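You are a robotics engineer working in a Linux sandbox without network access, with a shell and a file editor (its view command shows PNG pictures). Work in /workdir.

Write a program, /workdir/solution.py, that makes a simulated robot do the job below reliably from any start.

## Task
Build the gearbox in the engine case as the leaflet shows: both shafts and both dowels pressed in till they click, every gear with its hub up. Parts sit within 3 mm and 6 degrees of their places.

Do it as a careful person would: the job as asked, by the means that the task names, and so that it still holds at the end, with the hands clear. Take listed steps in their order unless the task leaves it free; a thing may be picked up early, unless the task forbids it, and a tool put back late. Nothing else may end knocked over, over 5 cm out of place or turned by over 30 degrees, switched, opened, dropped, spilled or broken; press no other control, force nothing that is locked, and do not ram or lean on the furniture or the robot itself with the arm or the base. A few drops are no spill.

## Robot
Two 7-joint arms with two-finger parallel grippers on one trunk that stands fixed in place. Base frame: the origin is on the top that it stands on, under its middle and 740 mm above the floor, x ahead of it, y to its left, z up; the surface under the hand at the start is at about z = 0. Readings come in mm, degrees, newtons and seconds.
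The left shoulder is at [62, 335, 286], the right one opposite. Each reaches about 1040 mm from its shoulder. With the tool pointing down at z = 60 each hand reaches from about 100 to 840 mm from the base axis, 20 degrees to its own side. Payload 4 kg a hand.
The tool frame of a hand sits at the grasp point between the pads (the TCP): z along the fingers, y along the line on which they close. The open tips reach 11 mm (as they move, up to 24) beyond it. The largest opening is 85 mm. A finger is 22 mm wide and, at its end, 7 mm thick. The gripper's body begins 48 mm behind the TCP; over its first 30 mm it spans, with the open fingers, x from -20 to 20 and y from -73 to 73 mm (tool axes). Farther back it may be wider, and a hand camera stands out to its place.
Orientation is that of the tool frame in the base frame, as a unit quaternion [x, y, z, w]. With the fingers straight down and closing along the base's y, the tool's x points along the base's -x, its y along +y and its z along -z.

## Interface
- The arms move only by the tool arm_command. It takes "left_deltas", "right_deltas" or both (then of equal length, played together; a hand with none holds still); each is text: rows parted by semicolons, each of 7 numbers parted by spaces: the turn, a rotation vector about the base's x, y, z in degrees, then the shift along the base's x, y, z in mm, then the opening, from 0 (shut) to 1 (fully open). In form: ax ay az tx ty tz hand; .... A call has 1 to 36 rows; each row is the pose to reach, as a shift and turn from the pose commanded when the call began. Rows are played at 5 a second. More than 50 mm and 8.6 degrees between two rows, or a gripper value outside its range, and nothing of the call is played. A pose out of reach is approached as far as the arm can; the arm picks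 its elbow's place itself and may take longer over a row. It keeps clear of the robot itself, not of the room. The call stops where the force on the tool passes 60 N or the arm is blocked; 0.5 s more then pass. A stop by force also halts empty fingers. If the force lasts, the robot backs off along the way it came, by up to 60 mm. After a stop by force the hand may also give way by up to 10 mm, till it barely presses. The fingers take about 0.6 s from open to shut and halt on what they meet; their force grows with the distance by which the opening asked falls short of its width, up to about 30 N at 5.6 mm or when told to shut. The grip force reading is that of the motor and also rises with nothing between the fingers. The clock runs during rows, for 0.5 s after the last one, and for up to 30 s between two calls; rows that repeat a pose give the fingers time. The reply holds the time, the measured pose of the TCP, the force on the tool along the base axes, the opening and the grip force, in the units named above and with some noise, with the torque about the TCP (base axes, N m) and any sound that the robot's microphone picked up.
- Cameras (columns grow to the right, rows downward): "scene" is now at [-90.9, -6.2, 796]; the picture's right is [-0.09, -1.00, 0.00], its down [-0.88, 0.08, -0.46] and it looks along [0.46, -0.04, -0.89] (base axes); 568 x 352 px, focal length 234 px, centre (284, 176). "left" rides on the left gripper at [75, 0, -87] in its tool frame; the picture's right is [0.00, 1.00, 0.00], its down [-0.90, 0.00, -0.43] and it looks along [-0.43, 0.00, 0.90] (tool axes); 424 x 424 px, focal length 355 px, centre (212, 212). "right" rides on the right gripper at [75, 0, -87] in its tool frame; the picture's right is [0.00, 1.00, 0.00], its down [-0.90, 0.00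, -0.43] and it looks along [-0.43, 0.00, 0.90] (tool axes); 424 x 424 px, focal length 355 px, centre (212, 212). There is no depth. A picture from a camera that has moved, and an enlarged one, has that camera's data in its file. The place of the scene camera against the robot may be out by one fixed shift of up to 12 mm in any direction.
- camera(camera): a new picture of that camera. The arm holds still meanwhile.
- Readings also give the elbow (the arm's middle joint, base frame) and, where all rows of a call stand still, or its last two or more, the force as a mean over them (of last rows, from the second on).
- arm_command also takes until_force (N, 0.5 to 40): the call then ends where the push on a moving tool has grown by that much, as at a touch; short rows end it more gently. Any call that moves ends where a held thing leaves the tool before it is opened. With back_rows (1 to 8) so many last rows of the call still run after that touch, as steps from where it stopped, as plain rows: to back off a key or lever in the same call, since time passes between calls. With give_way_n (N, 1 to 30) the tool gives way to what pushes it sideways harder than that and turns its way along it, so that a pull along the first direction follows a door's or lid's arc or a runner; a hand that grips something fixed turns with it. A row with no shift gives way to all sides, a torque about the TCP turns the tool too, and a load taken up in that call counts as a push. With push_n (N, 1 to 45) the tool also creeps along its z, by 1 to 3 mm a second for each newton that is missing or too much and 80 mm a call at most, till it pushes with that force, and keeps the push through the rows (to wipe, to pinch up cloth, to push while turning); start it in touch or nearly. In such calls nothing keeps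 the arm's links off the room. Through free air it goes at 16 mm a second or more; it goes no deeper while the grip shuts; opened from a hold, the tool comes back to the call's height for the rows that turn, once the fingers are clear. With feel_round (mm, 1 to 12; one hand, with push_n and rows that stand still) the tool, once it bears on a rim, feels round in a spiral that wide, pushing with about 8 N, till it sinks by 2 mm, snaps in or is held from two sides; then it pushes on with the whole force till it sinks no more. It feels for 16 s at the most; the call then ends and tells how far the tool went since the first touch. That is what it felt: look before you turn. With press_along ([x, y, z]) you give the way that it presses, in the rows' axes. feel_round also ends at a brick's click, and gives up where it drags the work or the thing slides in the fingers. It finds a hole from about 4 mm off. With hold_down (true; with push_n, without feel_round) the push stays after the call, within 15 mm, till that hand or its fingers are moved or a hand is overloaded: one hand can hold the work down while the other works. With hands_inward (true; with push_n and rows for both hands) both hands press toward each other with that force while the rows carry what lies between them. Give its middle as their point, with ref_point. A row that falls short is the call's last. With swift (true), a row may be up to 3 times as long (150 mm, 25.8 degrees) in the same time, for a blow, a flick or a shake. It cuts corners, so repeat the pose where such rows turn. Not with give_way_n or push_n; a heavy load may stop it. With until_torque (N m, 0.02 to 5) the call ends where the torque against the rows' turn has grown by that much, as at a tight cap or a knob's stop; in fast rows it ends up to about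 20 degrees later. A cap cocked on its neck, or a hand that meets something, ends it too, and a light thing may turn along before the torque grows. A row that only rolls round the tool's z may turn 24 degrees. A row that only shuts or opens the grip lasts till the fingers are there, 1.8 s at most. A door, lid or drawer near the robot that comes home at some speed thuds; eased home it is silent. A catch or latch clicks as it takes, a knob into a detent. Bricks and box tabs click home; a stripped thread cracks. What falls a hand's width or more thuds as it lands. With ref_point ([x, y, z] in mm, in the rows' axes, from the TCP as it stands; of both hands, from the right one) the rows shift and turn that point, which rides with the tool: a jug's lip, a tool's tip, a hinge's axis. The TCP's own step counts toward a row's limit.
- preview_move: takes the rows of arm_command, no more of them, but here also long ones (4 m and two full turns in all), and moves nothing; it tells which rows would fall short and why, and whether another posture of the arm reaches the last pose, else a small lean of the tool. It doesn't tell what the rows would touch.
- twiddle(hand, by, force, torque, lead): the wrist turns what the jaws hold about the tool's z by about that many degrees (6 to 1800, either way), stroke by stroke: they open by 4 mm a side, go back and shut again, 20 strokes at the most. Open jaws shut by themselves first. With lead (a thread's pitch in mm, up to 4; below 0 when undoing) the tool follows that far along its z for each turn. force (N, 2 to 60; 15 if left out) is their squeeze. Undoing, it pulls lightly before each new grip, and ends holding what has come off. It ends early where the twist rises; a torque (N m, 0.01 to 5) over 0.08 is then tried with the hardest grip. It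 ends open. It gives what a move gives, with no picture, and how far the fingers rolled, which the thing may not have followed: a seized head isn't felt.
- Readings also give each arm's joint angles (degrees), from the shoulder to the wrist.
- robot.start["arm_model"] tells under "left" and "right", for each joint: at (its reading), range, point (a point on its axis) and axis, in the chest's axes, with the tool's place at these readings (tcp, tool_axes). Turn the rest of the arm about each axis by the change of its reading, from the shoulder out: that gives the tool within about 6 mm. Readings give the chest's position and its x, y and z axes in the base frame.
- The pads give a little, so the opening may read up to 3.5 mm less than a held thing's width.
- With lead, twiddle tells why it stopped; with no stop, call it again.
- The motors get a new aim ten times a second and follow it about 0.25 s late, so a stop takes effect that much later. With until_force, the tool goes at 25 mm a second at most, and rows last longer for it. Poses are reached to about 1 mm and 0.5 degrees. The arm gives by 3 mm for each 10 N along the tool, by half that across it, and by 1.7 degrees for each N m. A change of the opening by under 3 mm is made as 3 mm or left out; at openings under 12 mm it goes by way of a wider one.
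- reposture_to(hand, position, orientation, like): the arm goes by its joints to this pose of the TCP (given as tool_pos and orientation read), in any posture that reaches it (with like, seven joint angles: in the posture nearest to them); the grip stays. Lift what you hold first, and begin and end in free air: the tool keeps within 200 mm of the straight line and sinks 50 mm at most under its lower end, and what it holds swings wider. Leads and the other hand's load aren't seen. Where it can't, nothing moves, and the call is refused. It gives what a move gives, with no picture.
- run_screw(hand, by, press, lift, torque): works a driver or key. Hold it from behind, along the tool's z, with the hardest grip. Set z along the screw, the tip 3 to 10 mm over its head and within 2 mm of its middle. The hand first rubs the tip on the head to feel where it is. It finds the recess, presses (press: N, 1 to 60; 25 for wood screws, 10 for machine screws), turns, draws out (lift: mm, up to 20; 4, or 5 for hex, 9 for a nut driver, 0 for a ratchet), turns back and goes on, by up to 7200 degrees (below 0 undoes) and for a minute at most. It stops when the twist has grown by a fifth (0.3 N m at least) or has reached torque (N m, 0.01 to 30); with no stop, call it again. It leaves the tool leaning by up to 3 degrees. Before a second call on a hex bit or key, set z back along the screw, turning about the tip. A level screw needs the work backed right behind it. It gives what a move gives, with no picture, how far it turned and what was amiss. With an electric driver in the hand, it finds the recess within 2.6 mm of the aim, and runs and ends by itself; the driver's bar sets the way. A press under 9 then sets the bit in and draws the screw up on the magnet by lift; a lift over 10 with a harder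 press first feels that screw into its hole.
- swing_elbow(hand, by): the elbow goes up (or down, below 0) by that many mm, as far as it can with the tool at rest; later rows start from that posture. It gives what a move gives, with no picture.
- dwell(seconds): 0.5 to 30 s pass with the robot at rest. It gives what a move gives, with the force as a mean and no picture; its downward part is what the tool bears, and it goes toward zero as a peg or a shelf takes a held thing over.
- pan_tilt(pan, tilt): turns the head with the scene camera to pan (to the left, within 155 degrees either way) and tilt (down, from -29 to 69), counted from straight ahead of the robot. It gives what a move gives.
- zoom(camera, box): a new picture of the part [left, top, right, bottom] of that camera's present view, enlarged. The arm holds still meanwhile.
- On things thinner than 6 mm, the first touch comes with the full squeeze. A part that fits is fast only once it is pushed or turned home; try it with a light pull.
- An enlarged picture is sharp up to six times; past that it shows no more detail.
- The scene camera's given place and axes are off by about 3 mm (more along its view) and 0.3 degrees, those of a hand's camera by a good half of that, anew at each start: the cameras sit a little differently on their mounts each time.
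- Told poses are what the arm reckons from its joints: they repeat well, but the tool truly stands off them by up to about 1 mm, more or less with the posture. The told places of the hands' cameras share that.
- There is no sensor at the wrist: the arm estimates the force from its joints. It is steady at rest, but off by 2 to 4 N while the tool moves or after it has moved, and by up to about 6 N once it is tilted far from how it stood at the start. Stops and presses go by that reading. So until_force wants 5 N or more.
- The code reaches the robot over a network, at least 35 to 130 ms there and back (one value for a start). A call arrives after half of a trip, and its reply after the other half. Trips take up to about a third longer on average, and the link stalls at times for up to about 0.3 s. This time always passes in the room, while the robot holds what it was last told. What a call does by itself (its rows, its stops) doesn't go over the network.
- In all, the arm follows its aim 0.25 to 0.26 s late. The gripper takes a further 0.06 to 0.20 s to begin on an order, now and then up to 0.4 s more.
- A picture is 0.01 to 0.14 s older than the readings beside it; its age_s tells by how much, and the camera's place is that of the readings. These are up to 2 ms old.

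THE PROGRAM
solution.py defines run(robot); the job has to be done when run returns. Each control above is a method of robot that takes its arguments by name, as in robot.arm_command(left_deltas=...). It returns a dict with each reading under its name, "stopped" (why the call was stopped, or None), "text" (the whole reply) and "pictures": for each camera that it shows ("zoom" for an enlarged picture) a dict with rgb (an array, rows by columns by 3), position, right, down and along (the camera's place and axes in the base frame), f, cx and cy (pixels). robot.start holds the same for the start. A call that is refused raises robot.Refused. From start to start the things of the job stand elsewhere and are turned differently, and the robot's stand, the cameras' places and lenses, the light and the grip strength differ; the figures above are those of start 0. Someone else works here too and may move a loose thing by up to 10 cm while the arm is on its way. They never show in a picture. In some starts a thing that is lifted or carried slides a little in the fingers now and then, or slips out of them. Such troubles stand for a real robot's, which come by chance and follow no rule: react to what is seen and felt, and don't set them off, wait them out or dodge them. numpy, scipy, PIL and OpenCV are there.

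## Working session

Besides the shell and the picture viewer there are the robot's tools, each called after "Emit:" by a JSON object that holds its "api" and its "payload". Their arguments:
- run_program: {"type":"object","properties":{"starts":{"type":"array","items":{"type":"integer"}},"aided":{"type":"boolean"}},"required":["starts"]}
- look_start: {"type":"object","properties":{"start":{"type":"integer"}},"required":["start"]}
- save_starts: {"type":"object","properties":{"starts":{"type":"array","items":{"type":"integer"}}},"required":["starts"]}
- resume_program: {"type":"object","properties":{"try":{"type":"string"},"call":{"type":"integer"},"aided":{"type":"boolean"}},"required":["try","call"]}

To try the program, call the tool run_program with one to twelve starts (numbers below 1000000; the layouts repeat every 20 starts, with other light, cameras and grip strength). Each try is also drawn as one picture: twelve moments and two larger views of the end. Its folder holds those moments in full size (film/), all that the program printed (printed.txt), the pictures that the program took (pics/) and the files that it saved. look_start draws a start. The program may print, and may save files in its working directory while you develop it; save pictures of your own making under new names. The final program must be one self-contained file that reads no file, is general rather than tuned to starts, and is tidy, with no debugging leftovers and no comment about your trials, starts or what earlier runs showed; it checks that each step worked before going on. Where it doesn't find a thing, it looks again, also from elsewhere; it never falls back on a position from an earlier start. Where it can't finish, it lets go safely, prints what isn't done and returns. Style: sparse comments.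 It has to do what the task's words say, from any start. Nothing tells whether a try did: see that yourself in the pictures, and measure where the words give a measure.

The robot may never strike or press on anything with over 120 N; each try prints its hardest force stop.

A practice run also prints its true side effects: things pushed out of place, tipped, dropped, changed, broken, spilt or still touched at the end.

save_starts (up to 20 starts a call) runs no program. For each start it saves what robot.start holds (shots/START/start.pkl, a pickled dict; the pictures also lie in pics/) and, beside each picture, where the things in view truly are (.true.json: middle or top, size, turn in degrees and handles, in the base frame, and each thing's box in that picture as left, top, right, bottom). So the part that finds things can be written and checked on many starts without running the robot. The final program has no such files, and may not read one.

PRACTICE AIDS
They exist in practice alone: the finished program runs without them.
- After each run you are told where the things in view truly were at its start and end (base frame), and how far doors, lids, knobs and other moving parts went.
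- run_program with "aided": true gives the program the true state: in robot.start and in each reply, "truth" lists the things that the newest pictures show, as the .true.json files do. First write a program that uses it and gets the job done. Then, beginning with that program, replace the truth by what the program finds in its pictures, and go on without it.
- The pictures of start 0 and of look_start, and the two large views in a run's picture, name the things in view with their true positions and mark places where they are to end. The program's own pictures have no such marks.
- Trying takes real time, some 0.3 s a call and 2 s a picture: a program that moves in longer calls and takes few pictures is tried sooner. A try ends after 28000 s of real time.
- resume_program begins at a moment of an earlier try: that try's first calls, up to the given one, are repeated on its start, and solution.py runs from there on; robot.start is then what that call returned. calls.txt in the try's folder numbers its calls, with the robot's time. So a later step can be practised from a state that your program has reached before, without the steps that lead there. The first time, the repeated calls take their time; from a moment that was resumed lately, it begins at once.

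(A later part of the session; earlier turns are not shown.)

View /tmp/m.png

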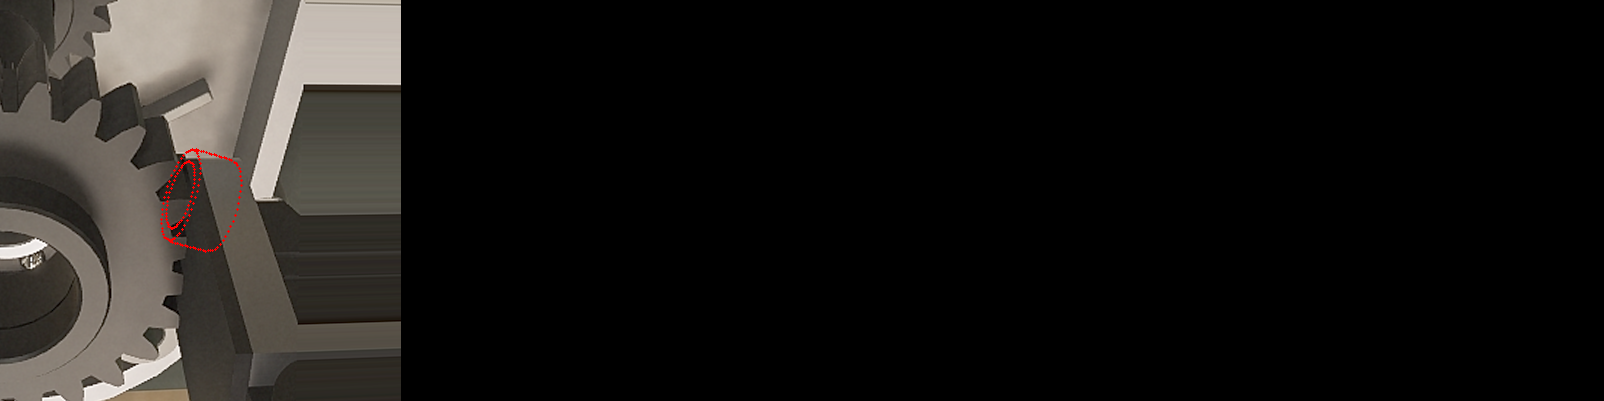

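```bash
cd /workdir; cat mk.sh; wc -l dev/*.py; cat dev/p1_geom.py dev/p2_shapes.py
```

```text
#!/bin/bash
# mk.sh [clean | drops 'SETTINGS']: builds solution.py from the parts (with the tracer unless "clean")
cd /workdir; cat dev/p[1-9]_*.py > solution.py; [ "$1" = clean ] || cat dev/trace.py >> solution.py
[ "$1" = drops ] && { cat dev/drops.py; echo "$2"; } >> solution.py
python3 -m py_compile solution.py
    33 dev/base.py
     8 dev/dbg.py
    25 dev/drops.py
    97 dev/kin.py
    46 dev/meas.py
    13 dev/mont.py
    81 dev/p1_geom.py
   247 dev/p2_shapes.py
   220 dev/p3_vision.py
   203 dev/p4_arm.py
   234 dev/p5_bench.py
   280 dev/p6_plan.py
   472 dev/p7_job.py
    10 dev/sub.py
   100 dev/trace.py
    58 dev/vt.py
  2127 total
"""Builds the gearbox of the leaflet: two shafts, seven gears, a bush and two dowels."""
from collections import namedtuple
from functools import lru_cache
from itertools import product

import cv2
import numpy as np
from scipy.ndimage import map_coordinates
from scipy.spatial.transform import Rotation

X, Y, Z = np.eye(3)


class Trouble(Exception):
    """A step did not work; the caller may try it again."""


def unit(v):
    return np.asarray(v, float) / np.linalg.norm(v, axis=-1, keepdims=True)


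def turn(axis, degrees):
    return Rotation.from_rotvec(np.radians(degrees) * np.asarray(axis, float)).as_matrix()


def heading(degrees):
    a = np.radians(degrees)
    return np.stack([np.cos(a), np.sin(a), np.zeros_like(a)], -1)


def bearing(v):
    return np.degrees(np.arctan2(v[1], v[0]))


def angle(u, v):
    return np.degrees(np.arccos(np.clip(unit(u) @ unit(v), -1, 1)))


def swing(u, v):
    """The shortest turn that takes direction u to v."""
    axis = np.cross(u, v)
    if np.linalg.norm(axis) < 1e-9:
        axis = np.cross(u, [0.6, 0.8, 0.01])
    return turn(unit(axis), angle(u, v))


class Pose(namedtuple('Pose', 'p R')):
    def __matmul__(self, other):
        return Pose(self.at(other.p), self.R @ other.R)

    def at(self, points):
        return np.asarray(points, float) @ self.R.T + self.p

    def local(self, points):
        return (np.asarray(points, float) - self.p) @ self.R

    def inverse(self):
        return Pose(-self.p @ self.R, self.R.T)

    def shifted(self, by):
        return Pose(self.p + by, self.R)

    @property
    def axis(self):
        return self.R[:, 2]


def pivoted(pose, point, R):
    return Pose(point + R @ (pose.p - point), R @ pose.R)


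def near(a, b, mm, degrees):
    return np.linalg.norm(a.p - b.p) < mm and np.degrees(Rotation.from_matrix(a.R @ b.R.T).magnitude()) < degrees


def tool_axes(azimuth, pitch=0.0):
    """Fingers down with the camera toward the azimuth; a positive pitch brings the camera on top."""
    x = heading(azimuth)
    y = np.cross(-Z, x)
    return turn(y, pitch) @ np.column_stack([x, y, -Z])



# ---------------------------------------------------------------- shapes
# A contour is an array of rows: a point on an edge, then the direction of that edge.

def ring(radius, z, centre=(0, 0), count=48, facing=None):
    out = heading(np.arange(count) * 360 / count)
    if facing is not None:
        out = out[out @ facing > 0]
    return np.hstack([out * radius + [*centre, z], np.cross(Z, out)])


def strokes(corners, spacing):
    rows = []
    for a, b in zip(corners[:-1], corners[1:]):
        a, b = np.array(a, float), np.array(b, float)
        count = int(np.linalg.norm(b - a) / spacing) + 1
        rows += [np.r_[a + (b - a) * (k + .5) / count, unit(b - a)] for k in range(count)]
    return np.array(rows)


def uprights(feet, levels):
    return np.array([[*foot[:2], z, *Z] for foot in feet for z in levels]).reshape(-1, 6)


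def sides(radius, low, high, eye, spacing=1.0):
    """The two lines along which a cylinder round the z axis stands out when seen from the eye."""
    away = np.degrees(np.arccos(min(radius / max(np.hypot(*eye[:2]), 1e-6), 1)))
    return uprights(radius * heading(bearing(eye) + np.array([-away, away])), np.arange(low + spacing / 2, high, spacing))


def cylinder(radius, *levels, centre=(0, 0), count=24):
    return np.vstack([ring(radius, z, centre, count)[:, :3] for z in levels])


def block(x, y, z, spacing=1e4):
    """Points on the faces of a box; by default just its corners."""
    grid = np.stack(np.meshgrid(*(np.linspace(a, b, int((b - a) / spacing) + 2) for a, b in (x, y, z))), -1)
    face = np.ones(grid.shape[:3], bool)
    face[1:-1, 1:-1, 1:-1] = False
    return grid[face]


def tilts(step, most, least=0):
    rings = [(t, round(360 * np.sin(np.radians(t)) / step)) for t in np.arange(least, most + 1, step)]
    return [turn(heading(d), t) for t, count in rings for d in np.linspace(0, 360, max(count, 1), endpoint=False)]


def lying(step, span):
    return [turn(Z, a) @ turn(Y, 90) for a in range(0, span, step)]


class Shape:
    """Lengths are in mm. A part's origin is the middle of its foot and its z axis runs up through it."""
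    spins = (0,)
    two_way = False
    least_seen = .6

    def sketch(self, eye):
        return self.contour(eye)

    def trust(self, eye):
        return 1.0

    def pieces(self):
        return [self.hull]

    def middle(self, pose):
        return pose.at(Z * self.height / 2)


class Gear(Shape):
    height, face, hub_width, module = 16.0, 10.0, 24.8, 1.75
    grip_level = 1.0

    def __init__(self, teeth):
        pitch = teeth * self.module / 2
        self.radius, self.width = pitch + 1.75, 2 * pitch - .6
        self.spins = np.arange(10) * 36 / teeth
        flank = [(-2.1, .33), (.05, .25), (1.75, .10)]
        tooth = strokes([(pitch + r) * heading(s * w * 360 / teeth) for s in (-1, 1) for r, w in flank[::-s]], 1.3)
        self.teeth = np.vstack([(tooth.reshape(-1, 3) @ turn(Z, k * 360 / teeth).T).reshape(-1, 6)
                                for k in range(teeth)])
        self.band = ring(pitch, 0, count=144)
        self.band[:, 3:] = unit(self.band[:, :3])
        crests = (np.arange(teeth)[:, None] + [-.1, .1]).ravel() * 360 / teeth
        self.ridges = uprights(self.radius * heading(crests), np.linspace(1.5, 8.5, 6))
        self.flutes = uprights(pitch * heading(np.arange(0, 360, 5)), np.linspace(2, 8, 4))
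        self.hub = np.vstack([ring(9.05, self.height, count=72), ring(12, self.height, count=4 * teeth)])
        self.bore = ring(8.9, 0, count=120)
        self.hull = np.vstack([cylinder(pitch, 0, self.face), cylinder(12.4, self.height), cylinder(6, 0, count=4)])

    def pieces(self):
        return [cylinder(self.radius, 0, self.face), cylinder(self.hub_width / 2, 0, self.height)]

    def outline(self, rim, side, eye):
        def in_front(rows, least):
            return rows[unit(rows[:, :2]) @ unit(eye[:2]) > least]

        def passing(rows, level):
            """How far from the axis the lines of sight to the rows cross a level."""
            share = (level - rows[:, 2:3]) / (eye[2] - rows[:, 2:3] + 1e-6)
            return np.hypot(*(rows[:, :2] + (eye[:2] - rows[:, :2]) * share.clip(0, 1)).T)

        top = rim + [0, 0, self.face, 0, 0, 0]
        openness = abs(unit(eye - Z * self.face / 2)[2])
        hub = np.vstack([self.hub, sides(12.4, self.face, self.height, eye, .25)]) if openness < .7 else self.hub
        if eye[2] < 0:
            face, far = np.vstack([rim, self.bore, hub[passing(hub, self.face) > self.radius]]), top
        else:
            face, far = np.vstack([top[passing(top, self.height) > 12.6], hub]), rim
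        if openness > .7:
            return face
        return np.vstack([face, in_front(far, .2), in_front(side, .15)])

    def contour(self, eye):
        return self.outline(self.teeth, self.ridges, eye)

    def sketch(self, eye):
        return self.outline(self.band, self.flutes, eye)

    def trust(self, eye):
        """Seen from its flat side a gear has no edge that the hub side lacks."""
        return .85 if unit(eye)[2] < -.7 else 1.0

    def attitudes(self):
        return [tilts(9, 45), tilts(12, 78, 54), tilts(10, 90, 90), tilts(12, 138, 102), tilts(10, 180, 150)]


class Tube(Shape):
    two_way = True

    def __init__(self, radius, bore, height, chamfer, grip_level):
        self.radius, self.bore, self.height, self.chamfer = radius, bore, height, chamfer
        self.width, self.grip_level = 2 * radius, grip_level
        self.hull = cylinder(radius, 0, height)

    def contour(self, eye):
        r, h, c = self.radius, self.height, self.chamfer
        near, far = (h, 0) if eye[2] > h / 2 else (0, h)
        toward = eye * [1, 1, 0]
        steep = abs(eye[2] - h / 2) / np.linalg.norm(eye - h / 2 * Z)
        rows = [sides(r, c, h - c, eye, .7)[:None if steep < .9 else 0]]
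        if steep > .25:
            rows += [ring(self.bore, near), ring(r - c, near)]
        else:
            rows += [ring(r - c, near, facing=toward)]
        if steep < .97:
            inset = min(c * (1 - steep) * 1.5, c)
            rows += [ring(r - inset, far + np.sign(near - far) * (c - inset), facing=toward)]
        return np.vstack(rows)

    def attitudes(self):
        if self.height > self.width:
            return [tilts(9, 0), lying(10, 180), tilts(12, 78, 18)]
        return [tilts(9, 45), lying(10, 180), tilts(12, 78, 54)]


class Shaft(Shape):
    height, radius, width = 110.0, 8.2, 16.4
    grip_level = 44.0

    def __init__(self, collar, step, widest):
        self.collar, self.step, self.widest = collar, step, widest
        self.hull = np.vstack(self.pieces())

    def pieces(self):
        return [cylinder(6, 0, self.height), cylinder(self.radius, 16, self.step), cylinder(self.widest, 16, self.collar)]

    def above(self, level):
        return np.vstack([cylinder(6.5, level, self.height), cylinder(8.7, level, max(level, self.step))])

    def contour(self, eye):
        toward = unit(eye * [1, 1, 0] + 1e-6)
        rows = [sides(self.radius, self.collar + 5, self.step - 2, eye, 1.5),
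                sides(6, self.step + 6, self.height - 2, eye),
                ring(10, self.collar, facing=toward), ring(self.radius, self.collar, facing=toward),
                ring(6.5, self.step, facing=toward)]
        return np.vstack(rows + [ring(4.5, self.height)] * int(eye[2] > self.height))

    def attitudes(self):
        return [tilts(9, 0), lying(4, 360), tilts(5, 100, 100) + tilts(5, 80, 80)]


class Outline(Shape):
    def __init__(self, *rows, least_seen=.25):
        self.rows, self.least_seen = np.vstack(rows), least_seen
        self.height = self.rows[:, 2].max()

    def contour(self, eye):
        return self.rows


# The case: origin under the main bearing, x toward the counter bearing.
CASE_FLOOR, DECK, BOSS_TOP, FLANGE = 4.0, 18.5, 24.6, 26.0
CRANK_BEARING, MAIN_BEARING, COUNTER_BEARING = (-73.7, 0), (0, 0), (41.7, 0)
BOSSES = (-108.2, -34.2), (74.6, 42.4)
LUGS = (-73.7, 61.5), (-1.6, 60.2), (90.5, -6), (66.6, -61.2), (-11.6, -71), (-73.6, -63), (-133.9, 11.6)
CASE_MIDDLE = -20, 0, DECK
CASE_WALL = np.array([(-132, 0), (-128, 23), (-115, 42), (-96, 54), (-74, 58), (67, 56), (83, 50), (89, 34), (89, -36),
                      (83, -52), (67, -58), (-12, -68), (-74, -60), (-96, -55), (-115, -43), (-128, -23), (-132, 0)])
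CASE = Outline(*(ring(r, DECK, MAIN_BEARING) for r in (6.4, 8.8, 12.4, 17.7)),
               *(ring(r, DECK, COUNTER_BEARING) for r in (7.9, 10.3, 13.9, 19.2)),
               *(ring(r, DECK - 1.3, CRANK_BEARING, 64) for r in (11.2, 15.1, 22.3, 26.1, 31.3)),
               *(ring(r, BOSS_TOP, boss) for boss in BOSSES for r in (5.4, 9.8)),
               *(ring(7.2, FLANGE, lug, 32) for lug in LUGS), least_seen=.09)
CASE_POSTS = [cylinder(31.5, CASE_FLOOR, DECK, centre=CRANK_BEARING),
              *(cylinder(19, CASE_FLOOR, DECK, centre=place) for place in (MAIN_BEARING, COUNTER_BEARING)),
              *(cylinder(10, CASE_FLOOR, BOSS_TOP, centre=boss) for boss in BOSSES)]
CASE_RIBS = [np.vstack([cylinder(1.8, 13, centre=CRANK_BEARING + r * heading(a)[:2]) for r in (31, 54)])
             for a in range(60, 301, 60)]
CASE_HULL = np.vstack([cylinder(8, 0, FLANGE, centre=corner, count=8) for corner in (*LUGS, *CASE_WALL)])

# The parts board, with its mat and the rack for the shafts: origin on the table under its middle.
BOARD_BLOCK = block((-350, 350), (-130, 130), (0, 12))
MAT_BLOCK = block((-130, 130), (-114, 66), (12, 14))
RACK_BLOCK = block((161, 279), (70, 110), (12, 30))
RACK_FLOOR = 16.0
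RACK_HOLES = (190, 90, RACK_FLOOR), (250, 90, RACK_FLOOR)
BOARD = Outline(strokes([(-350, -130, 12), (350, -130, 12), (350, 130, 12), (-350, 130, 12), (-350, -130, 12)], 3))

# The leaflet leans back from its foot line, the x axis.
LEAFLET_SLOPE, LEAFLET_TOP = np.tan(np.radians(30)), 270
LEAFLET_SHEET = np.array([(x, z * LEAFLET_SLOPE - 2, z) for x in range(-216, 217, 24) for z in range(0, LEAFLET_TOP + 1, 15)])
LEAFLET = Outline(strokes([(-210, 30, 52), (-210, 0, 0), (210, 0, 0), (210, 30, 52)], 3))

# The edges of the open fingers' pads as a hand camera sees them, in the tool frame.
PADS = Outline(*(strokes(np.array(edge) * [1, side, 1], .6) for side in (-1, 1) for edge in (
    [(10.55, 44.45, -25), (10.55, 44.45, 7.7)], [(10.55, 49.6, -25), (10.55, 49.6, 7.7)],
    [(10.55, 45, 8.2), (10.55, 49, 8.2)], [(10.55, 45, -25.85), (10.55, 49, -25.85)],
    [(-5, 42.6, 10.9), (5, 42.6, 10.9)])))

MAIN_SHAFT, COUNTERSHAFT = Shaft(32, 79, 12), Shaft(16, 94, 10)
SILVER = [Gear(teeth) for teeth in (35, 30, 26, 22)]
BLACK = [Gear(teeth) for teeth in (17, 21, 25)]
BUSH = Tube(11.9, 8.55, 11.0, .3, grip_level=1.0)
DOWEL = Tube(5.0, 3.2, 22.0, .9, grip_level=14.0)

# The leaflet's steps: each part, its seat in the case and the height of its foot there.
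STEPS = [('black main shaft', MAIN_SHAFT, MAIN_BEARING, 6), ('silver countershaft', COUNTERSHAFT, COUNTER_BEARING, 6),
         ('largest silver gear', SILVER[0], COUNTER_BEARING, 22),
         ('large silver gear', SILVER[1], COUNTER_BEARING, 38), ('small black gear', BLACK[0], MAIN_BEARING, 38),
         ('small silver gear', SILVER[2], COUNTER_BEARING, 54), ('middle black gear', BLACK[1], MAIN_BEARING, 54),
         ('smallest silver gear', SILVER[3], COUNTER_BEARING, 70), ('large black gear', BLACK[2], MAIN_BEARING, 70),
         ('bronze bush', BUSH, COUNTER_BEARING, 86),
         ('first dowel', DOWEL, BOSSES[0], 16), ('second dowel', DOWEL, BOSSES[1], 16)]
SHAFT_TOP = 116.0
```

```bash
cd /workdir; cat dev/p3_vision.py
```

```text
# ---------------------------------------------------------------- vision

Fit = namedtuple('Fit', 'score pose')
FAINT, HUE_WEIGHT = .07, 2.5


class Picture:
    def __init__(self, rgb, pose, f, centre):
        self.rgb, self.pose, self.f, self.centre = rgb.astype(np.float32), pose, f, np.array(centre, float)
        self.mask = np.ones(rgb.shape[:2], np.float32)
        self.slopes = {}

    @classmethod
    def of(cls, shot, shift=0):
        pose = Pose(shot['position'] + shift, np.column_stack([shot['right'], shot['down'], shot['along']]))
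        return cls(shot['rgb'], pose, shot['f'], (shot['cx'] - .5, shot['cy'] - .5))

    def project(self, points):
        local = self.pose.local(points)
        return self.centre + self.f * local[..., :2] / local[..., 2:]

    def ray(self, pixel):
        return self.pose.R @ np.r_[(np.asarray(pixel) - self.centre) / self.f, 1]

    def lift(self, pixel, z):
        ray = self.ray(pixel)
        return self.pose.p + ray * (z - self.pose.p[2]) / ray[2]

    def density(self, point):
        return self.f / self.pose.local(point)[2]

    def hide(self, points):
        """Leaves the part of the picture that a convex body covers out of all matching."""
        ahead = points[self.pose.local(points)[:, 2] > 10]
        if len(ahead) > 2:
            cv2.fillConvexPoly(self.mask, cv2.convexHull(self.project(ahead).round().astype(np.int32)), 0)

    def without(self, bodies):
        other = Picture(self.rgb, self.pose, self.f, self.centre)
        other.mask = self.mask.copy()
        for body in bodies:
            other.hide(body)
        return other

    def moved(self, motion):
        """The picture that the camera would have taken had it been moved along with the things."""
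        other = self.without([])
        other.pose = motion @ self.pose
        return other

    def shows(self, pixels):
        return sample(self.mask, pixels) > .99

    def faces(self, point):
        pixel = self.project(point)
        return self.pose.local(point)[2] > 10 and (pixel > 0).all() and (pixel < self.mask.shape[::-1]).all()

    def sees(self, point):
        return self.faces(point) and self.shows(self.project([point]))[0]

    def colour(self, points):
        u, v = self.project(points).T
        return np.stack([map_coordinates(self.rgb[..., c], [v, u], order=1, mode='nearest') for c in range(3)], -1)

    def warped(self, point, along, density, half):
        """The same view, turned to look along a direction and cut to +-half mm round a point."""
        R = swing(self.pose.axis, along) @ self.pose.R if along[2] > -.999 else np.array([-Y, -X, -Z]).T
        local = (point - self.pose.p) @ R
        size = np.ceil(np.broadcast_to(half, 2) * density).astype(int)
        f = density * local[2]
        centre = size - f * local[:2] / local[2]
        source = np.array([[self.f, 0, self.centre[0]], [0, self.f, self.centre[1]], [0, 0, 1]])
        target = np.array([[f, 0, centre[0]], [0, f, centre[1]], [0, 0, 1]])
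        shrink = self.density(point) / density
        rgb = cv2.GaussianBlur(self.rgb, (0, 0), .4 * shrink) if shrink > 1.5 else self.rgb
        warp = source @ self.pose.R.T @ R @ np.linalg.inv(target), tuple(2 * size + 1)
        rgb = cv2.warpPerspective(rgb, *warp, None, cv2.INTER_CUBIC | cv2.WARP_INVERSE_MAP, cv2.BORDER_REPLICATE)
        view = Picture(np.clip(rgb, 0, 255), Pose(self.pose.p, R), f, centre)
        view.mask = cv2.warpPerspective(self.mask, *warp, None, cv2.INTER_NEAREST | cv2.WARP_INVERSE_MAP)
        return view

    def edges(self, blur):
        """Squared gradient of the log colours as complex numbers, so that light and dark sides count alike."""
        blur = max(round(blur * 2) / 2, .7)
        if blur not in self.slopes:
            logs = np.log(self.rgb + 12)
            smooth = cv2.GaussianBlur(logs + HUE_WEIGHT * (logs - logs.mean(2, keepdims=True)), (0, 0), blur)
            slope = cv2.Scharr(smooth, -1, 1, 0) + 1j * cv2.Scharr(smooth, -1, 0, 1)
            self.slopes[blur] = ((slope * np.float32(np.hypot(blur, .8) / 13)) ** 2).mean(2)
        return self.slopes[blur]

    def directions(self, blur):
        edges = self.edges(blur)
        return edges * self.mask / (np.abs(edges) + FAINT ** 2)

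    def trace(self, contour, pose):
        """Points of a contour in the base frame, their pixels and the normals there."""
        points = pose.at(contour[:, :3])
        pixels = self.project(points)
        ahead = self.project(points + .05 * contour[:, 3:] @ pose.R.T) - pixels
        return points, pixels, unit(ahead[:, ::-1] * [1, -1] + 1e-12)


def score_of(fit):
    return fit.score


def sample(field, pixels):
    return map_coordinates(field, [pixels[..., 1], pixels[..., 0]], order=1)


def doubled(normals):
    return (normals[:, 0] - 1j * normals[:, 1]) ** 2


def agreement(picture, shape, pose):
    """How much of the shape's contour lies on edges of the picture: 0 for none, near 1 for all."""
    _, pixels, normals = picture.trace(shape.contour(pose.local(picture.pose.p)), pose)
    seen = picture.shows(pixels)
    edges = sample(picture.edges(.2 * picture.density(pose.p)), pixels[seen])
    along = (edges * doubled(normals[seen])).real / (np.abs(edges) + FAINT ** 2)
    return along.sum() / max(seen.sum(), shape.least_seen * len(seen))


def extent(pixels, density):
    """A weight for the length of a contour: of two that fit as well, the one that explains more is likelier."""
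    return np.sqrt(len(np.unique(np.round(pixels / density) @ [1, 1j])))


def sweep(view, shape, middle, turns, peaks=1, cell=1, within=None):
    """Slides the shape over the whole view in each attitude and lists the best places, best first."""
    field = cv2.GaussianBlur(view.directions(.7).view(np.float32).reshape(*view.rgb.shape[:2], 2), (0, 0), .7 * cell)
    field = np.ascontiguousarray(field[::cell, ::cell])
    found = []
    for R in turns:
        pose = Pose(middle - R[:, 2] * shape.height / 2, R)
        eye = pose.local(view.pose.p)
        _, pixels, normals = view.trace(shape.sketch(eye), pose)
        corner = np.floor(pixels.min(0))
        cells = np.round((pixels - corner) / cell).astype(int)
        if (cells.max(0)[::-1] >= field.shape[:2]).any():
            continue
        stencil = np.zeros(cells.max(0)[::-1] + 1, np.complex64)
        np.add.at(stencil, (cells[:, 1], cells[:, 0]), doubled(normals).conj() / len(cells))
        scores = cv2.matchTemplate(field, stencil.view(np.float32).reshape(*stencil.shape, 2), cv2.TM_CCORR)
        weight = shape.trust(eye) * extent(pixels, view.density(middle))
        allowed = within and cv2.circle(np.zeros(scores.shape, np.uint8), (corner / cell).astype(int).tolist(),
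                                        int(within * view.density(middle) / cell), 1, -1)
        for _ in range(peaks):
            _, best, _, place = cv2.minMaxLoc(scores, allowed)
            shift = (cell * np.array(place) - corner) / view.density(middle)
            found.append(Fit(best * weight, pose.shifted(view.pose.R[:, :2] @ shift)))
            cv2.circle(scores, place, 20 // cell, -1, -1)
    return sorted(found, key=score_of, reverse=True)


def distinct(fits, shape, spacing):
    kept = []
    for fit in fits:
        if all(np.linalg.norm(shape.middle(fit.pose) - shape.middle(k.pose)) > spacing for k in kept):
            kept.append(fit)
    return kept


def refine(picture, shape, pose, slack, reaches=(1.2, .6, .3)):
    """Draws the contour onto the nearest edges. The slack holds the doubt in x, y, z (mm) and their turns (deg)."""
    start = pose
    doubt = np.r_[slack[:3], np.radians(slack[3:])]
    for reach in np.repeat(reaches, 3):
        density = picture.density(pose.p)
        span = max(reach * density, 1.0)
        steps = np.linspace(-2, 2, 17)
        points, pixels, normals = picture.trace(shape.contour(pose.local(picture.pose.p)), pose)
        across = pixels[:, None] + span * steps[:, None] * normals[:, None]
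        edge = (sample(picture.edges(span / 3), across) * doubled(normals)[:, None]).real.clip(0)
        pull = (edge * np.exp(-steps ** 2)) ** 1.5 + 1e-12
        offset = pull @ steps / pull.sum(1)
        strength = edge.max(1)
        weight = picture.shows(pixels) * strength / (strength + FAINT ** 2) / (1 + (2 * offset) ** 2)
        local = picture.pose.local(points)
        push = np.c_[normals, -(normals * local[:, :2]).sum(1) / local[:, 2]] @ picture.pose.R.T
        push *= picture.f / local[:, 2:]
        J = np.hstack([push, np.cross(points - pose.p, push)])
        weight /= max(span / 20, .05 * density) ** 2 * len(weight)
        gone = np.r_[pose.p - start.p, Rotation.from_matrix(pose.R @ start.R.T).as_rotvec()]
        change = np.linalg.solve(J.T * weight @ J + np.diag(doubt ** -2),
                                 J.T * weight @ (1.3 * offset * span) - gone / doubt ** 2)
        pose = Pose(pose.p + change[:3], Rotation.from_rotvec(change[3:]).as_matrix() @ pose.R)
    return Fit(agreement(picture, shape, pose), pose)


def polish(picture, shape, pose, slack):
    """Refines a rough pose; a gear is first turned so that its teeth lie on those in the picture."""
    for reaches in ((1.2, .8), (.8, .5, .3)):
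        pose = max((Pose(pose.p, pose.R @ turn(Z, spin)) for spin in shape.spins),
                   key=lambda spun: agreement(picture, shape, spun))
        fit = refine(picture, shape, pose, slack, reaches)
        pose = fit.pose
    return fit


def find(picture, shape, middle, within, slack, attitudes=None):
    """The best fit of a part whose middle lies within so many mm of the line of sight to a point."""
    def merit(fit):
        eye = fit.pose.local(picture.pose.p)
        pixels = picture.trace(shape.contour(eye), fit.pose)[1]
        level = 1.05 if fit.pose.axis[2] > .997 else 1
        return fit.score * level * shape.trust(eye) * extent(pixels, picture.density(fit.pose.p))

    sight = unit(middle - picture.pose.p)
    view = picture.warped(middle, sight, min(picture.density(middle), 2.0),
                          np.hypot(shape.radius, shape.height / 2) * 1.15 + within)
    best = max((polish(picture, shape, fit.pose, slack) for turns in attitudes or shape.attitudes()
                for fit in sweep(view, shape, middle, turns, within=within + 3)[:2]), key=merit)
    if isinstance(shape, Gear):
        # Leaning as far to the other side of the line of sight, a round thing looks much the same.
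        mirrored = pivoted(best.pose, shape.middle(best.pose), swing(best.pose.axis, turn(sight, 180) @ best.pose.axis))
        best = max(best, polish(picture, shape, mirrored, slack), key=merit)
    return best
```

```bash
cd /workdir; cat dev/p4_arm.py dev/p5_bench.py
```

```text
# ---------------------------------------------------------------- arms

UPPER_ARM, FOREARM, HAND = 420.8, 314.4, 309.5
OPENING = 85.0
HAND_BODY = np.vstack([block((-21, 21), (-40, 40), (-80, -47), 5), cylinder(33, -82, count=32),
                       cylinder(44, *range(-82, -180, -8), count=40), cylinder(50, *range(-180, -350, -12), count=32),
                       block((-55, -30), (-22, 22), (-130, -78), 8), block((45, 101), (-17, 17), (-123, -77), 8),
                       block((30, 83), (-46, 46), (-173, -122), 10)])


def tip_depth(opening):
    return np.sqrt(57.1 ** 2 - (opening / 2 - 4.9) ** 2) - 32.5


def finger(opening):
    """Points on one pad and on the links behind it, in the tool frame."""
    half, tip = opening / 2, tip_depth(opening)
    links = strokes([(0, half + 8, tip - 6), (0, half + 12, tip - 14), (0, half + 13, tip - 38),
                     (0, half + 32, tip - 52), (0, max(half + 32, 62), -66), (0, 68, -100)], 4)[:, :3]
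    links = np.vstack([links + x * X * (1 + (links[:, 2:] < tip - 38) * .4) for x in (-11, -5, 0, 5, 11)])
    return block((-11, 11), (half, half + 7), (tip - 38, tip), 3), links


@lru_cache(None)
def hand_points(opening):
    pad, links = finger(opening)
    return np.vstack([pad, pad * [1, -1, 1]]), np.vstack([links, links * [1, -1, 1], HAND_BODY])


def between(start, goal, step):
    """Poses on the straight way to a goal, at most a step and 8 degrees apart."""
    spin = Rotation.from_matrix(goal.R @ start.R.T).as_rotvec()
    shift = goal.p - start.p
    count = int(max(np.linalg.norm(shift) / step, np.degrees(np.linalg.norm(spin)) / 8)) + 1
    return [Pose(start.p + t * shift, Rotation.from_rotvec(t * spin).as_matrix() @ start.R)
            for t in np.arange(1, count + 1) / count]


class Slipped(Trouble):
    pass


class Arm:
    def __init__(self, robot, side):
        self.robot, self.side = robot, side
        self.sign = 1 if side == 'left' else -1
        self.mirror = np.diag([1.0, self.sign, 1.0])
        joints = np.array(robot.start['arm_model'][side]['point']) + robot.start['chest position']
        self.shoulder = np.r_[joints[0, :2], joints[1, 2]]
        self.rest = Pose(self.mirror @ [150, 475, 280], tool_axes(20 * self.sign))
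        self.opening = OPENING
        self.load = self.hold = self.load_width = None
        self.clicked = False
        self.read(robot.start)
        self.aim = self.pose
        self.lens = Picture.of(robot.start['pictures'][side])
        self.lens.pose = self.pose.inverse() @ self.lens.pose
        self.calibrate()

    def calibrate(self):
        """Corrects the camera's place on the hand by where it sees the open pads."""
        view = self.lens.warped(np.zeros(3), self.lens.pose.axis, 2, (75, 40))
        rough = sweep(view, PADS, Z * PADS.height / 2, [np.eye(3)])[0]
        fit = refine(self.lens, PADS, rough.pose, [3, 3, 3, .1, .1, .2])
        if fit.score > .5:
            self.lens.pose = self.lens.pose.shifted(-fit.pose.p)

    def read(self, reply):
        self.pose = Pose(np.array(reply[self.side + '_tool_pos'], float),
                         Rotation.from_quat(reply[self.side + '_orientation']).as_matrix())
        self.joints = np.array(reply[self.side + '_joint angles'])
        self.width = reply[self.side + '_width']
        self.force = np.linalg.norm(reply[self.side + '_ft_force'])
        self.stopped = reply.get('stopped')
        self.clicked |= 'snap' in reply.get('text', '')
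        if self.load:
            self.load.pose = self.pose @ self.hold
        return reply

    def check_load(self):
        if self.load and (self.width < self.load_width - 3.5 or 'left the' in (self.stopped or '')):
            part, self.load = self.load, None
            part.pose, part.lost_at = None, np.r_[self.pose.p[:2], 16]
            raise Slipped(f'the {part.name} slipped out')

    def carried(self):
        return self.hold.at(self.load.shape.hull) if self.load else np.zeros((0, 3))

    def sagged(self):
        """The load, also as far down as it may yet slide in the fingers."""
        if not self.load or not isinstance(self.load.shape, Shaft):
            return self.carried()
        room = self.load.shape.step - self.hold.local(Z * tip_depth(self.width))[2]
        return np.vstack([self.carried(), self.carried() - self.hold.axis * np.clip(room - 8, 0, 28)])

    def posture(self, pose, like=None):
        """Elbow-up joint angles for a tool pose, or None if it lies too near a limit."""
        wrist = self.mirror @ (pose.p - HAND * pose.axis - self.shoulder)
        reach = np.linalg.norm(wrist)
        if not 256 < reach < 712:
            return None
        rise = np.arccos((UPPER_ARM ** 2 + reach ** 2 - FOREARM ** 2) / (2 * UPPER_ARM * reach))
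        lean = 90 - np.degrees(np.arcsin(wrist[2] / reach) + rise)
        bend = np.degrees(np.arccos((reach ** 2 - UPPER_ARM ** 2 - FOREARM ** 2) / (2 * UPPER_ARM * FOREARM)))
        forearm = turn(Z, bearing(wrist)) @ turn(Y, lean + bend)
        rest = forearm.T @ self.mirror @ pose.R @ self.mirror @ turn(Z, 180)
        twist = bearing(rest[:, 2])
        if abs(twist) > 125 if like is None else abs(twist - like[4]) > 90:
            twist -= np.copysign(180, twist)
        rest = turn(Z, -twist) @ rest
        tip = np.degrees(np.arctan2(rest[0, 2], rest[2, 2]))
        roll = np.degrees(np.arctan2(rest[1, 0], rest[1, 1]))
        if abs(tip) > 108 or abs(roll) > 160 or abs(bearing(wrist)) > 110:
            return None
        return np.array([-bearing(wrist), lean, 0, bend, twist, tip, roll])

    def forward(self, q):
        """Tool pose and elbow position of a posture."""
        upper = turn(Z, -q[0]) @ turn(Y, q[1])
        fore = upper @ turn(Z, q[2]) @ turn(Y, q[3])
        hand = fore @ turn(Z, q[4]) @ turn(Y, q[5]) @ turn(Z, q[6] + 180)
        elbow = self.shoulder + self.mirror @ upper[:, 2] * UPPER_ARM
        tcp = elbow + self.mirror @ (fore[:, 2] * FOREARM + hand[:, 2] * HAND)
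        return Pose(tcp, self.mirror @ hand @ self.mirror), elbow

    def play(self, poses, **options):
        """Sends the poses as rows and keeps track of the commanded pose. Tells whether the last was reached."""
        for first in range(0, len(poses), 30):
            batch = poses[first:first + 30]
            rows = [np.r_[Rotation.from_matrix(pose.R @ self.aim.R.T).as_rotvec(degrees=True),
                          pose.p - self.aim.p, self.opening / OPENING] for pose in batch]
            text = ';'.join(' '.join('%.4f' % v for v in row) for row in rows)
            self.read(self.robot.arm_command(**{self.side + '_deltas': text}, **options))
            if not self.stopped and 'push_n' not in options:
                self.aim = batch[-1]
            elif "row's line" in (self.stopped or ''):
                way = unit(batch[-1].p - self.aim.p)
                self.aim = Pose(self.aim.p + way * (way @ (self.pose.p - self.aim.p)), batch[-1].R)
            else:
                self.aim = self.pose
            self.check_load()
            if self.stopped:
                return False
        return True

    def line(self, goal, step=30.0):
        return between(self.aim, goal, step)

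    def move(self, goal, step=30.0):
        if self.play(self.line(goal, step) + [goal]) and not near(self.pose, goal, 2, 2) and self.force < 8:
            self.aim = self.pose
            self.play(self.line(goal, step) + [goal])
        if self.stopped or not near(self.pose, goal, 5, 5):
            raise Trouble(f'the {self.side} arm did not arrive: {self.stopped}')

    def feel(self, goal, force=8, step=4.0):
        """Moves till it touches something; tells whether it got there."""
        return self.play(self.line(goal, step), until_force=force)

    def grip(self, opening):
        self.opening = min(opening, OPENING)
        if opening:
            self.load = None
        self.play([self.aim] * 2)

    def settle(self, q):
        """Goes to a posture by a move of the joints."""
        pose = self.forward(q)[0]
        try:
            self.read(self.robot.reposture_to(hand=self.side, position=pose.p.tolist(), like=q.tolist(),
                                              orientation=Rotation.from_matrix(pose.R).as_quat().tolist()))
            self.aim = self.pose if self.stopped else pose
            self.check_load()
        except self.robot.Refused:
            way = [self.aim] + [self.forward(joints)[0] for joints in np.linspace(self.joints, q, 7)[1:]]
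            self.play([row for a, b in zip(way, way[1:]) for row in between(a, b, 30)])
        if self.stopped:
            raise Trouble(f'the {self.side} arm did not arrive: {self.stopped}')

    def wake(self):
        """From the start to the resting place, with the elbow coming up where there is no shelf above it."""
        clear = Pose(self.mirror @ [320, 330, 230], tool_axes(180 + 40 * self.sign))
        self.move(self.aim.shifted(Z * min(240 - self.aim.p[2], 0)))
        self.move(clear)
        self.read(self.robot.swing_elbow(hand=self.side, by=200))
        self.settle(self.posture(clear))
        self.move(Pose(self.mirror @ [290, 400, 230], tool_axes(-50 * self.sign)))
        self.settle(self.posture(self.rest))

    def look(self, point, half):
        """An enlarged picture of +-half mm round a point, with the fingers masked."""
        local, size = self.pose.local(point), np.array(self.lens.rgb.shape[1::-1])
        reach = np.clip(half * self.lens.density(local), size.min() / 12, size.min() / 2)
        corner = np.clip(self.lens.project(local) - reach, 0, size - 2 * reach)
        reply = self.robot.zoom(camera=self.side, box=np.r_[corner, corner + 2 * reach].tolist())
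        picture = Picture.of(reply['pictures']['zoom'])
        picture.pose = self.pose @ self.lens.pose
        pad, links = finger(self.width)
        knuckle = np.vstack([pad[pad[:, 2] == pad[:, 2].min()], block((-15, 15), (12, 30), (-62, -58))])
        for body, side in product((pad, links, knuckle), (1, -1)):
            picture.hide(self.pose.at(body * [1, side, 1]))
        return picture


# ---------------------------------------------------------------- the bench and what lies on it

class Part:
    def __init__(self, name, shape, place, level):
        self.name, self.shape = name, shape
        self.seat = Pose(np.r_[place, level].astype(float), np.eye(3))
        self.pose = self.lost_at = None
        self.fitted = False
        self.tried = []
        self.misses = self.fumbles = 0
        self.pressed_in = isinstance(shape, Shaft) or shape is DOWEL
        self.entry = BOSS_TOP if shape is DOWEL else DECK if self.pressed_in else SHAFT_TOP


def tilt_of(pose):
    return angle(pose.axis, Z)


def covers(outline, pose, point, margin=0.0):
    corners = cv2.convexHull(outline[:, :2].astype(np.float32))
    return cv2.pointPolygonTest(corners, tuple(pose.local(point)[:2].tolist()), True) > -margin


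def tints(rgb):
    """Warmth, greenness and brightness of colours."""
    r, g, b = np.moveaxis(np.log(rgb + 12), -1, 0)
    return r - b, g - (r + b) / 2, (r + g + b) / 3


def looks_right(picture, shape, pose):
    """Tells the bush from the hubs and bearings, and one shaft from the other, by colour."""
    if shape is BUSH:
        return tints(np.median(picture.colour(pose.at(cylinder(10.2, shape.height))), 0))[0] > .35
    if isinstance(shape, Shaft):
        own, usual = np.median(picture.colour(pose.at(cylinder(2, 45, 55, 65))), 0), np.median(picture.rgb, (0, 1))
        return (tints(own)[2] < tints(usual)[2] - .5) == (shape is MAIN_SHAFT)
    return True


def likely_places(view, shape, middle):
    rough = sweep(view, shape, middle, tilts(13, 26), peaks=10, cell=2)
    return [shape.middle(fit.pose) for fit in distinct(rough, shape, 12)[:6]]


def peaks_of(field, view, middle, least, apart):
    """Points at the height of the view's middle where a field over the view is high, highest first."""
    found = []
    while len(found) < 8 and field.max() > least:
        place = cv2.minMaxLoc(field)[3]
        found.append(view.lift(place, middle[2]))
        cv2.circle(field, place, int(apart * view.density(middle)), -1, -1)
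    return found


def busy_spots(view, middle):
    """Where edges run in all directions, as they do on a gear."""
    edges = view.directions(.7)
    every, real, imag = (cv2.GaussianBlur(field, (0, 0), 8 * view.density(middle))
                         for field in (np.abs(edges), edges.real.copy(), edges.imag.copy()))
    return peaks_of(every - np.hypot(real, imag), view, middle, .15, 35)


def fine_detail(view):
    logs = np.log(view.rgb + 12)
    return cv2.GaussianBlur(logs, (0, 0), .8) - cv2.GaussianBlur(logs, (0, 0), 6)


def novelty(view, earlier):
    """High on the edges that none of the earlier views has; lower where a part hid the ground in them."""
    now, around, edges = fine_detail(view), np.ones((3, 3)), np.abs(view.edges(.7))
    excess = np.min([np.maximum(now - cv2.dilate(then, around), cv2.erode(then, around) - now).max(2)
                     for then in map(fine_detail, earlier)], 0)
    return np.clip(10 * excess - .3, 0, 1) * edges / (edges + 4 * FAINT ** 2) * view.mask * (.3 + .7 * earlier[0].mask)


def steel_spots(view, middle):
    """Where small patches of bright bare steel show."""
    warm, green, bright = tints(cv2.GaussianBlur(view.rgb, (0, 0), 1))
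    table = green > np.percentile(green, 90) - .03
    steel = (np.clip((.07 - green) / .05, 0, 1) * np.clip((.33 - warm + np.median(warm[table])) / .12, 0, 1)
             * np.clip((bright - np.median(bright[table]) + .1) / .25, 0, 1) * view.mask)
    near, far = (cv2.GaussianBlur(steel, (0, 0), size * view.density(middle)) for size in (3, 14))
    return peaks_of(near - 2 * far, view, middle, .1, 14)


Record = namedtuple('Record', 'picture board case')


class Bench:
    def __init__(self):
        self.board = self.case = self.leaflet = None
        self.parts = [Part(*step) for step in STEPS]
        self.mistakes = []

    def loose(self):
        return [part for part in self.parts if not part.fitted]

    def pose_of(self, part):
        return self.case @ part.seat if part.fitted else part.pose

    def at_seat(self, part, pose):
        """Whether a part stands at its seat, or at least in it if it is one to be pressed home."""
        off = part.shape.middle(pose) - part.shape.middle(self.case @ part.seat)
        upright = tilt_of(pose) < 6 or part.shape.two_way and tilt_of(pose) > 174
        return upright and np.hypot(*off[:2]) < 3 and abs(off[2]) < (8 if part.pressed_in else 3)

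    def bodies(self, without=(), swell=1.0):
        return [self.pose_of(part).at(piece * [swell, swell, 1]) for part in self.parts
                if part not in without and self.pose_of(part) for piece in part.shape.pieces()]

    def known(self, without=()):
        """The bodies that a search for other parts has to overlook."""
        return [self.leaflet.at(LEAFLET_SHEET), *self.bodies(without, 1.12)]

    def shift(self, by):
        self.board, self.case, self.leaflet = (pose.shifted(by) for pose in (self.board, self.case, self.leaflet))
        for part in self.parts:
            part.pose = part.pose and part.pose.shifted(by)

    def ground(self, point, margin=0.0):
        if covers(CASE_WALL, self.case, point):
            return self.case.p[2] + CASE_FLOOR
        return max([0] + [solid[:, 2].max() for solid in (BOARD_BLOCK, MAT_BLOCK, RACK_BLOCK)
                          if covers(solid, self.board, point, margin)])

    def rested(self, shape, pose, eye, most=np.inf):
        """Slides a fitted pose along the line of sight till the part stands on what is under it."""
        middle, tilt = shape.middle(pose), tilt_of(pose)
        level = self.ground(middle, shape.radius / 2)
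        if isinstance(shape, Shaft):
            level = RACK_FLOOR if tilt < 20 and covers(RACK_BLOCK, self.board, pose.p) else min(level, 14)
        elif 9 < tilt % 90 < 75 and not covers(BOARD_BLOCK, self.board, middle, -shape.radius):
            level = 0
        gap = pose.at(shape.hull)[:, 2].min() - level
        if gap > 4 and covers(CASE_HULL, self.case, middle, shape.radius / 2):
            return pose
        return pose.shifted(-gap * (middle - eye) / (middle - eye)[2]) if abs(gap) < most else pose

    def settled(self, picture, shape, pose):
        """A fitted pose put to rest; one that is nearly level is fitted again as quite level."""
        level = np.round(pose.axis[2]) * Z if abs(pose.axis[2]) > .7 else unit(pose.axis * [1, 1, 0])
        if angle(pose.axis, level) < 4:
            pose = Pose(shape.middle(pose) - level * shape.height / 2, swing(pose.axis, level) @ pose.R)
            pose = self.rested(shape, pose, picture.pose.p, max(shape.height / 8, 5))
            return refine(picture, shape, pose, [2, 2, .05, .03, .03, 3], (1, .5, .3)).pose
        return self.rested(shape, pose, picture.pose.p, 2)

    def find_board(self, picture):
        middle = np.array([330.0, 0, 6])
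        view = picture.warped(middle, -Z, .5, (620, 320))
        rough = sweep(view, BOARD, middle, [turn(Z, a) for a in np.arange(-102, -77, 1.0)])[0]
        return refine(picture, BOARD, rough.pose, [15, 15, 15, .3, .3, 2], (8, 4, 2, 1))

    def find_case(self, picture):
        middle = self.board.at([0, 0, 14 + CASE.height / 2])
        view = picture.warped(middle, -Z, 1, (330, 220))
        rough = sweep(view, CASE, middle, [self.board.R @ turn(Z, a) for a in range(-40, 41, 2)])[0]
        return refine(picture, CASE, rough.pose, [5, 5, .1, .05, .05, 2], (2, 1, .6))

    def find_leaflet(self, picture):
        middle = self.board.at([0, 210, LEAFLET.height / 2])
        view = picture.warped(middle, -Z, .7, (400, 130))
        rough = sweep(view, LEAFLET, middle, [self.board.R @ turn(Z, a) for a in np.arange(-15, 15.1, .5)])[0]
        return refine(picture, LEAFLET, rough.pose, [5, 5, .1, .1, .1, 2], (3, 2, 1))

    def rule_out(self, part):
        part.pose, part.lost_at = None, part.shape.middle(part.pose)
        self.mistakes.append((part.shape, part.lost_at))

    def mistaken(self, shape, point):
        return any(s is shape and np.linalg.norm((point - place)[:2]) < 12 for s, place in self.mistakes)

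    def recognise(self, picture, shape, places, least, within=5, attitudes=None):
        """The best pose of a shape near one of the places, if it fits well enough."""
        best = Fit(least, None)
        for place in filter(picture.faces, places):
            fit = find(picture, shape, place, within, [4, 4, 3, 5, 5, 5], attitudes)
            if (fit.score > best.score and looks_right(picture, shape, fit.pose)
                    and not self.mistaken(shape, shape.middle(self.rested(shape, fit.pose, picture.pose.p)))):
                best = fit
            if best.score > .7:
                break
        return best.pose

    def scan(self, picture, centre, half, wanted):
        """Looks for the wanted parts, lying as parts mostly do, within half (along y and x) of a point."""
        middle, picture, missing = np.r_[centre[:2], 16], picture.without([]), list(wanted)

        def overview():
            return picture.warped(middle, -Z, 1.3, half)

        def settle(part, pose):
            part.pose = pose
            missing.remove(part)
            picture.hide(pose.at(part.shape.hull * [1.15, 1.15, 1]))

        def claim(part, places, least, within=5):
            attitudes = part.shape.attitudes()[:1 + part.shape.two_way]
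            pose = self.recognise(picture, part.shape, places, least, within, attitudes)
            if pose:
                settle(part, self.rested(part.shape, pose, picture.pose.p))

        for part in [part for part in missing if part.pose and picture.sees(part.shape.middle(part.pose))]:
            if polish(picture, part.shape, part.pose, [2, 2, 1, 2, 2, 3]).score > (.35 if part.shape is DOWEL else .55):
                settle(part, part.pose)
        for part in [part for part in missing if isinstance(part.shape, Shaft)]:
            claim(part, self.board.at(RACK_HOLES) + Z * Shaft.height / 2, .45)
        picture = picture.without([*map(self.case.at, CASE_POSTS), *self.known(wanted)])
        by_size = [part for shape in (*SILVER, *BLACK, BUSH) for part in missing if part.shape is shape]
        for part in by_size:
            claim(part, likely_places(overview(), part.shape, middle), .66)
        picture.hide(self.case.at(CASE_HULL))
        for part in [part for part in by_size if not part.pose]:
            claim(part, busy_spots(overview(), middle), .5, 22)
        spots = steel_spots(overview(), middle)
        for part in [part for part in missing if part.shape is DOWEL]:
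            while spots and part in missing:
                claim(part, [spots.pop(0)], .6 if picture.pose.p[2] < 600 else .45 if part.pose else .35)

    def record(self, picture):
        return Record(picture.without(self.known()), self.board, self.case)

    def changes(self, picture, record, shape, centre, half):
        """For each spot that has changed since the record, places on the line of sight where a part may lie."""
        middle = np.r_[centre[:2], 24]
        earlier = [record.picture.moved(now @ then.inverse())
                   for now, then in ((self.board, record.board), (self.case, record.case))]
        view, *earlier = (p.warped(middle, -Z, 1.3, half) for p in (picture.without(self.known()), *earlier))
        size = np.hypot(shape.radius, shape.height / 2)
        field = cv2.GaussianBlur(novelty(view, earlier), (0, 0), .55 * size)
        return [[view.lift(view.project(spot), self.ground(spot) + height) for height in (6, 19, 32)]
                for spot in peaks_of(field, view, middle, .12, 1.5 * size)[:4]]
```

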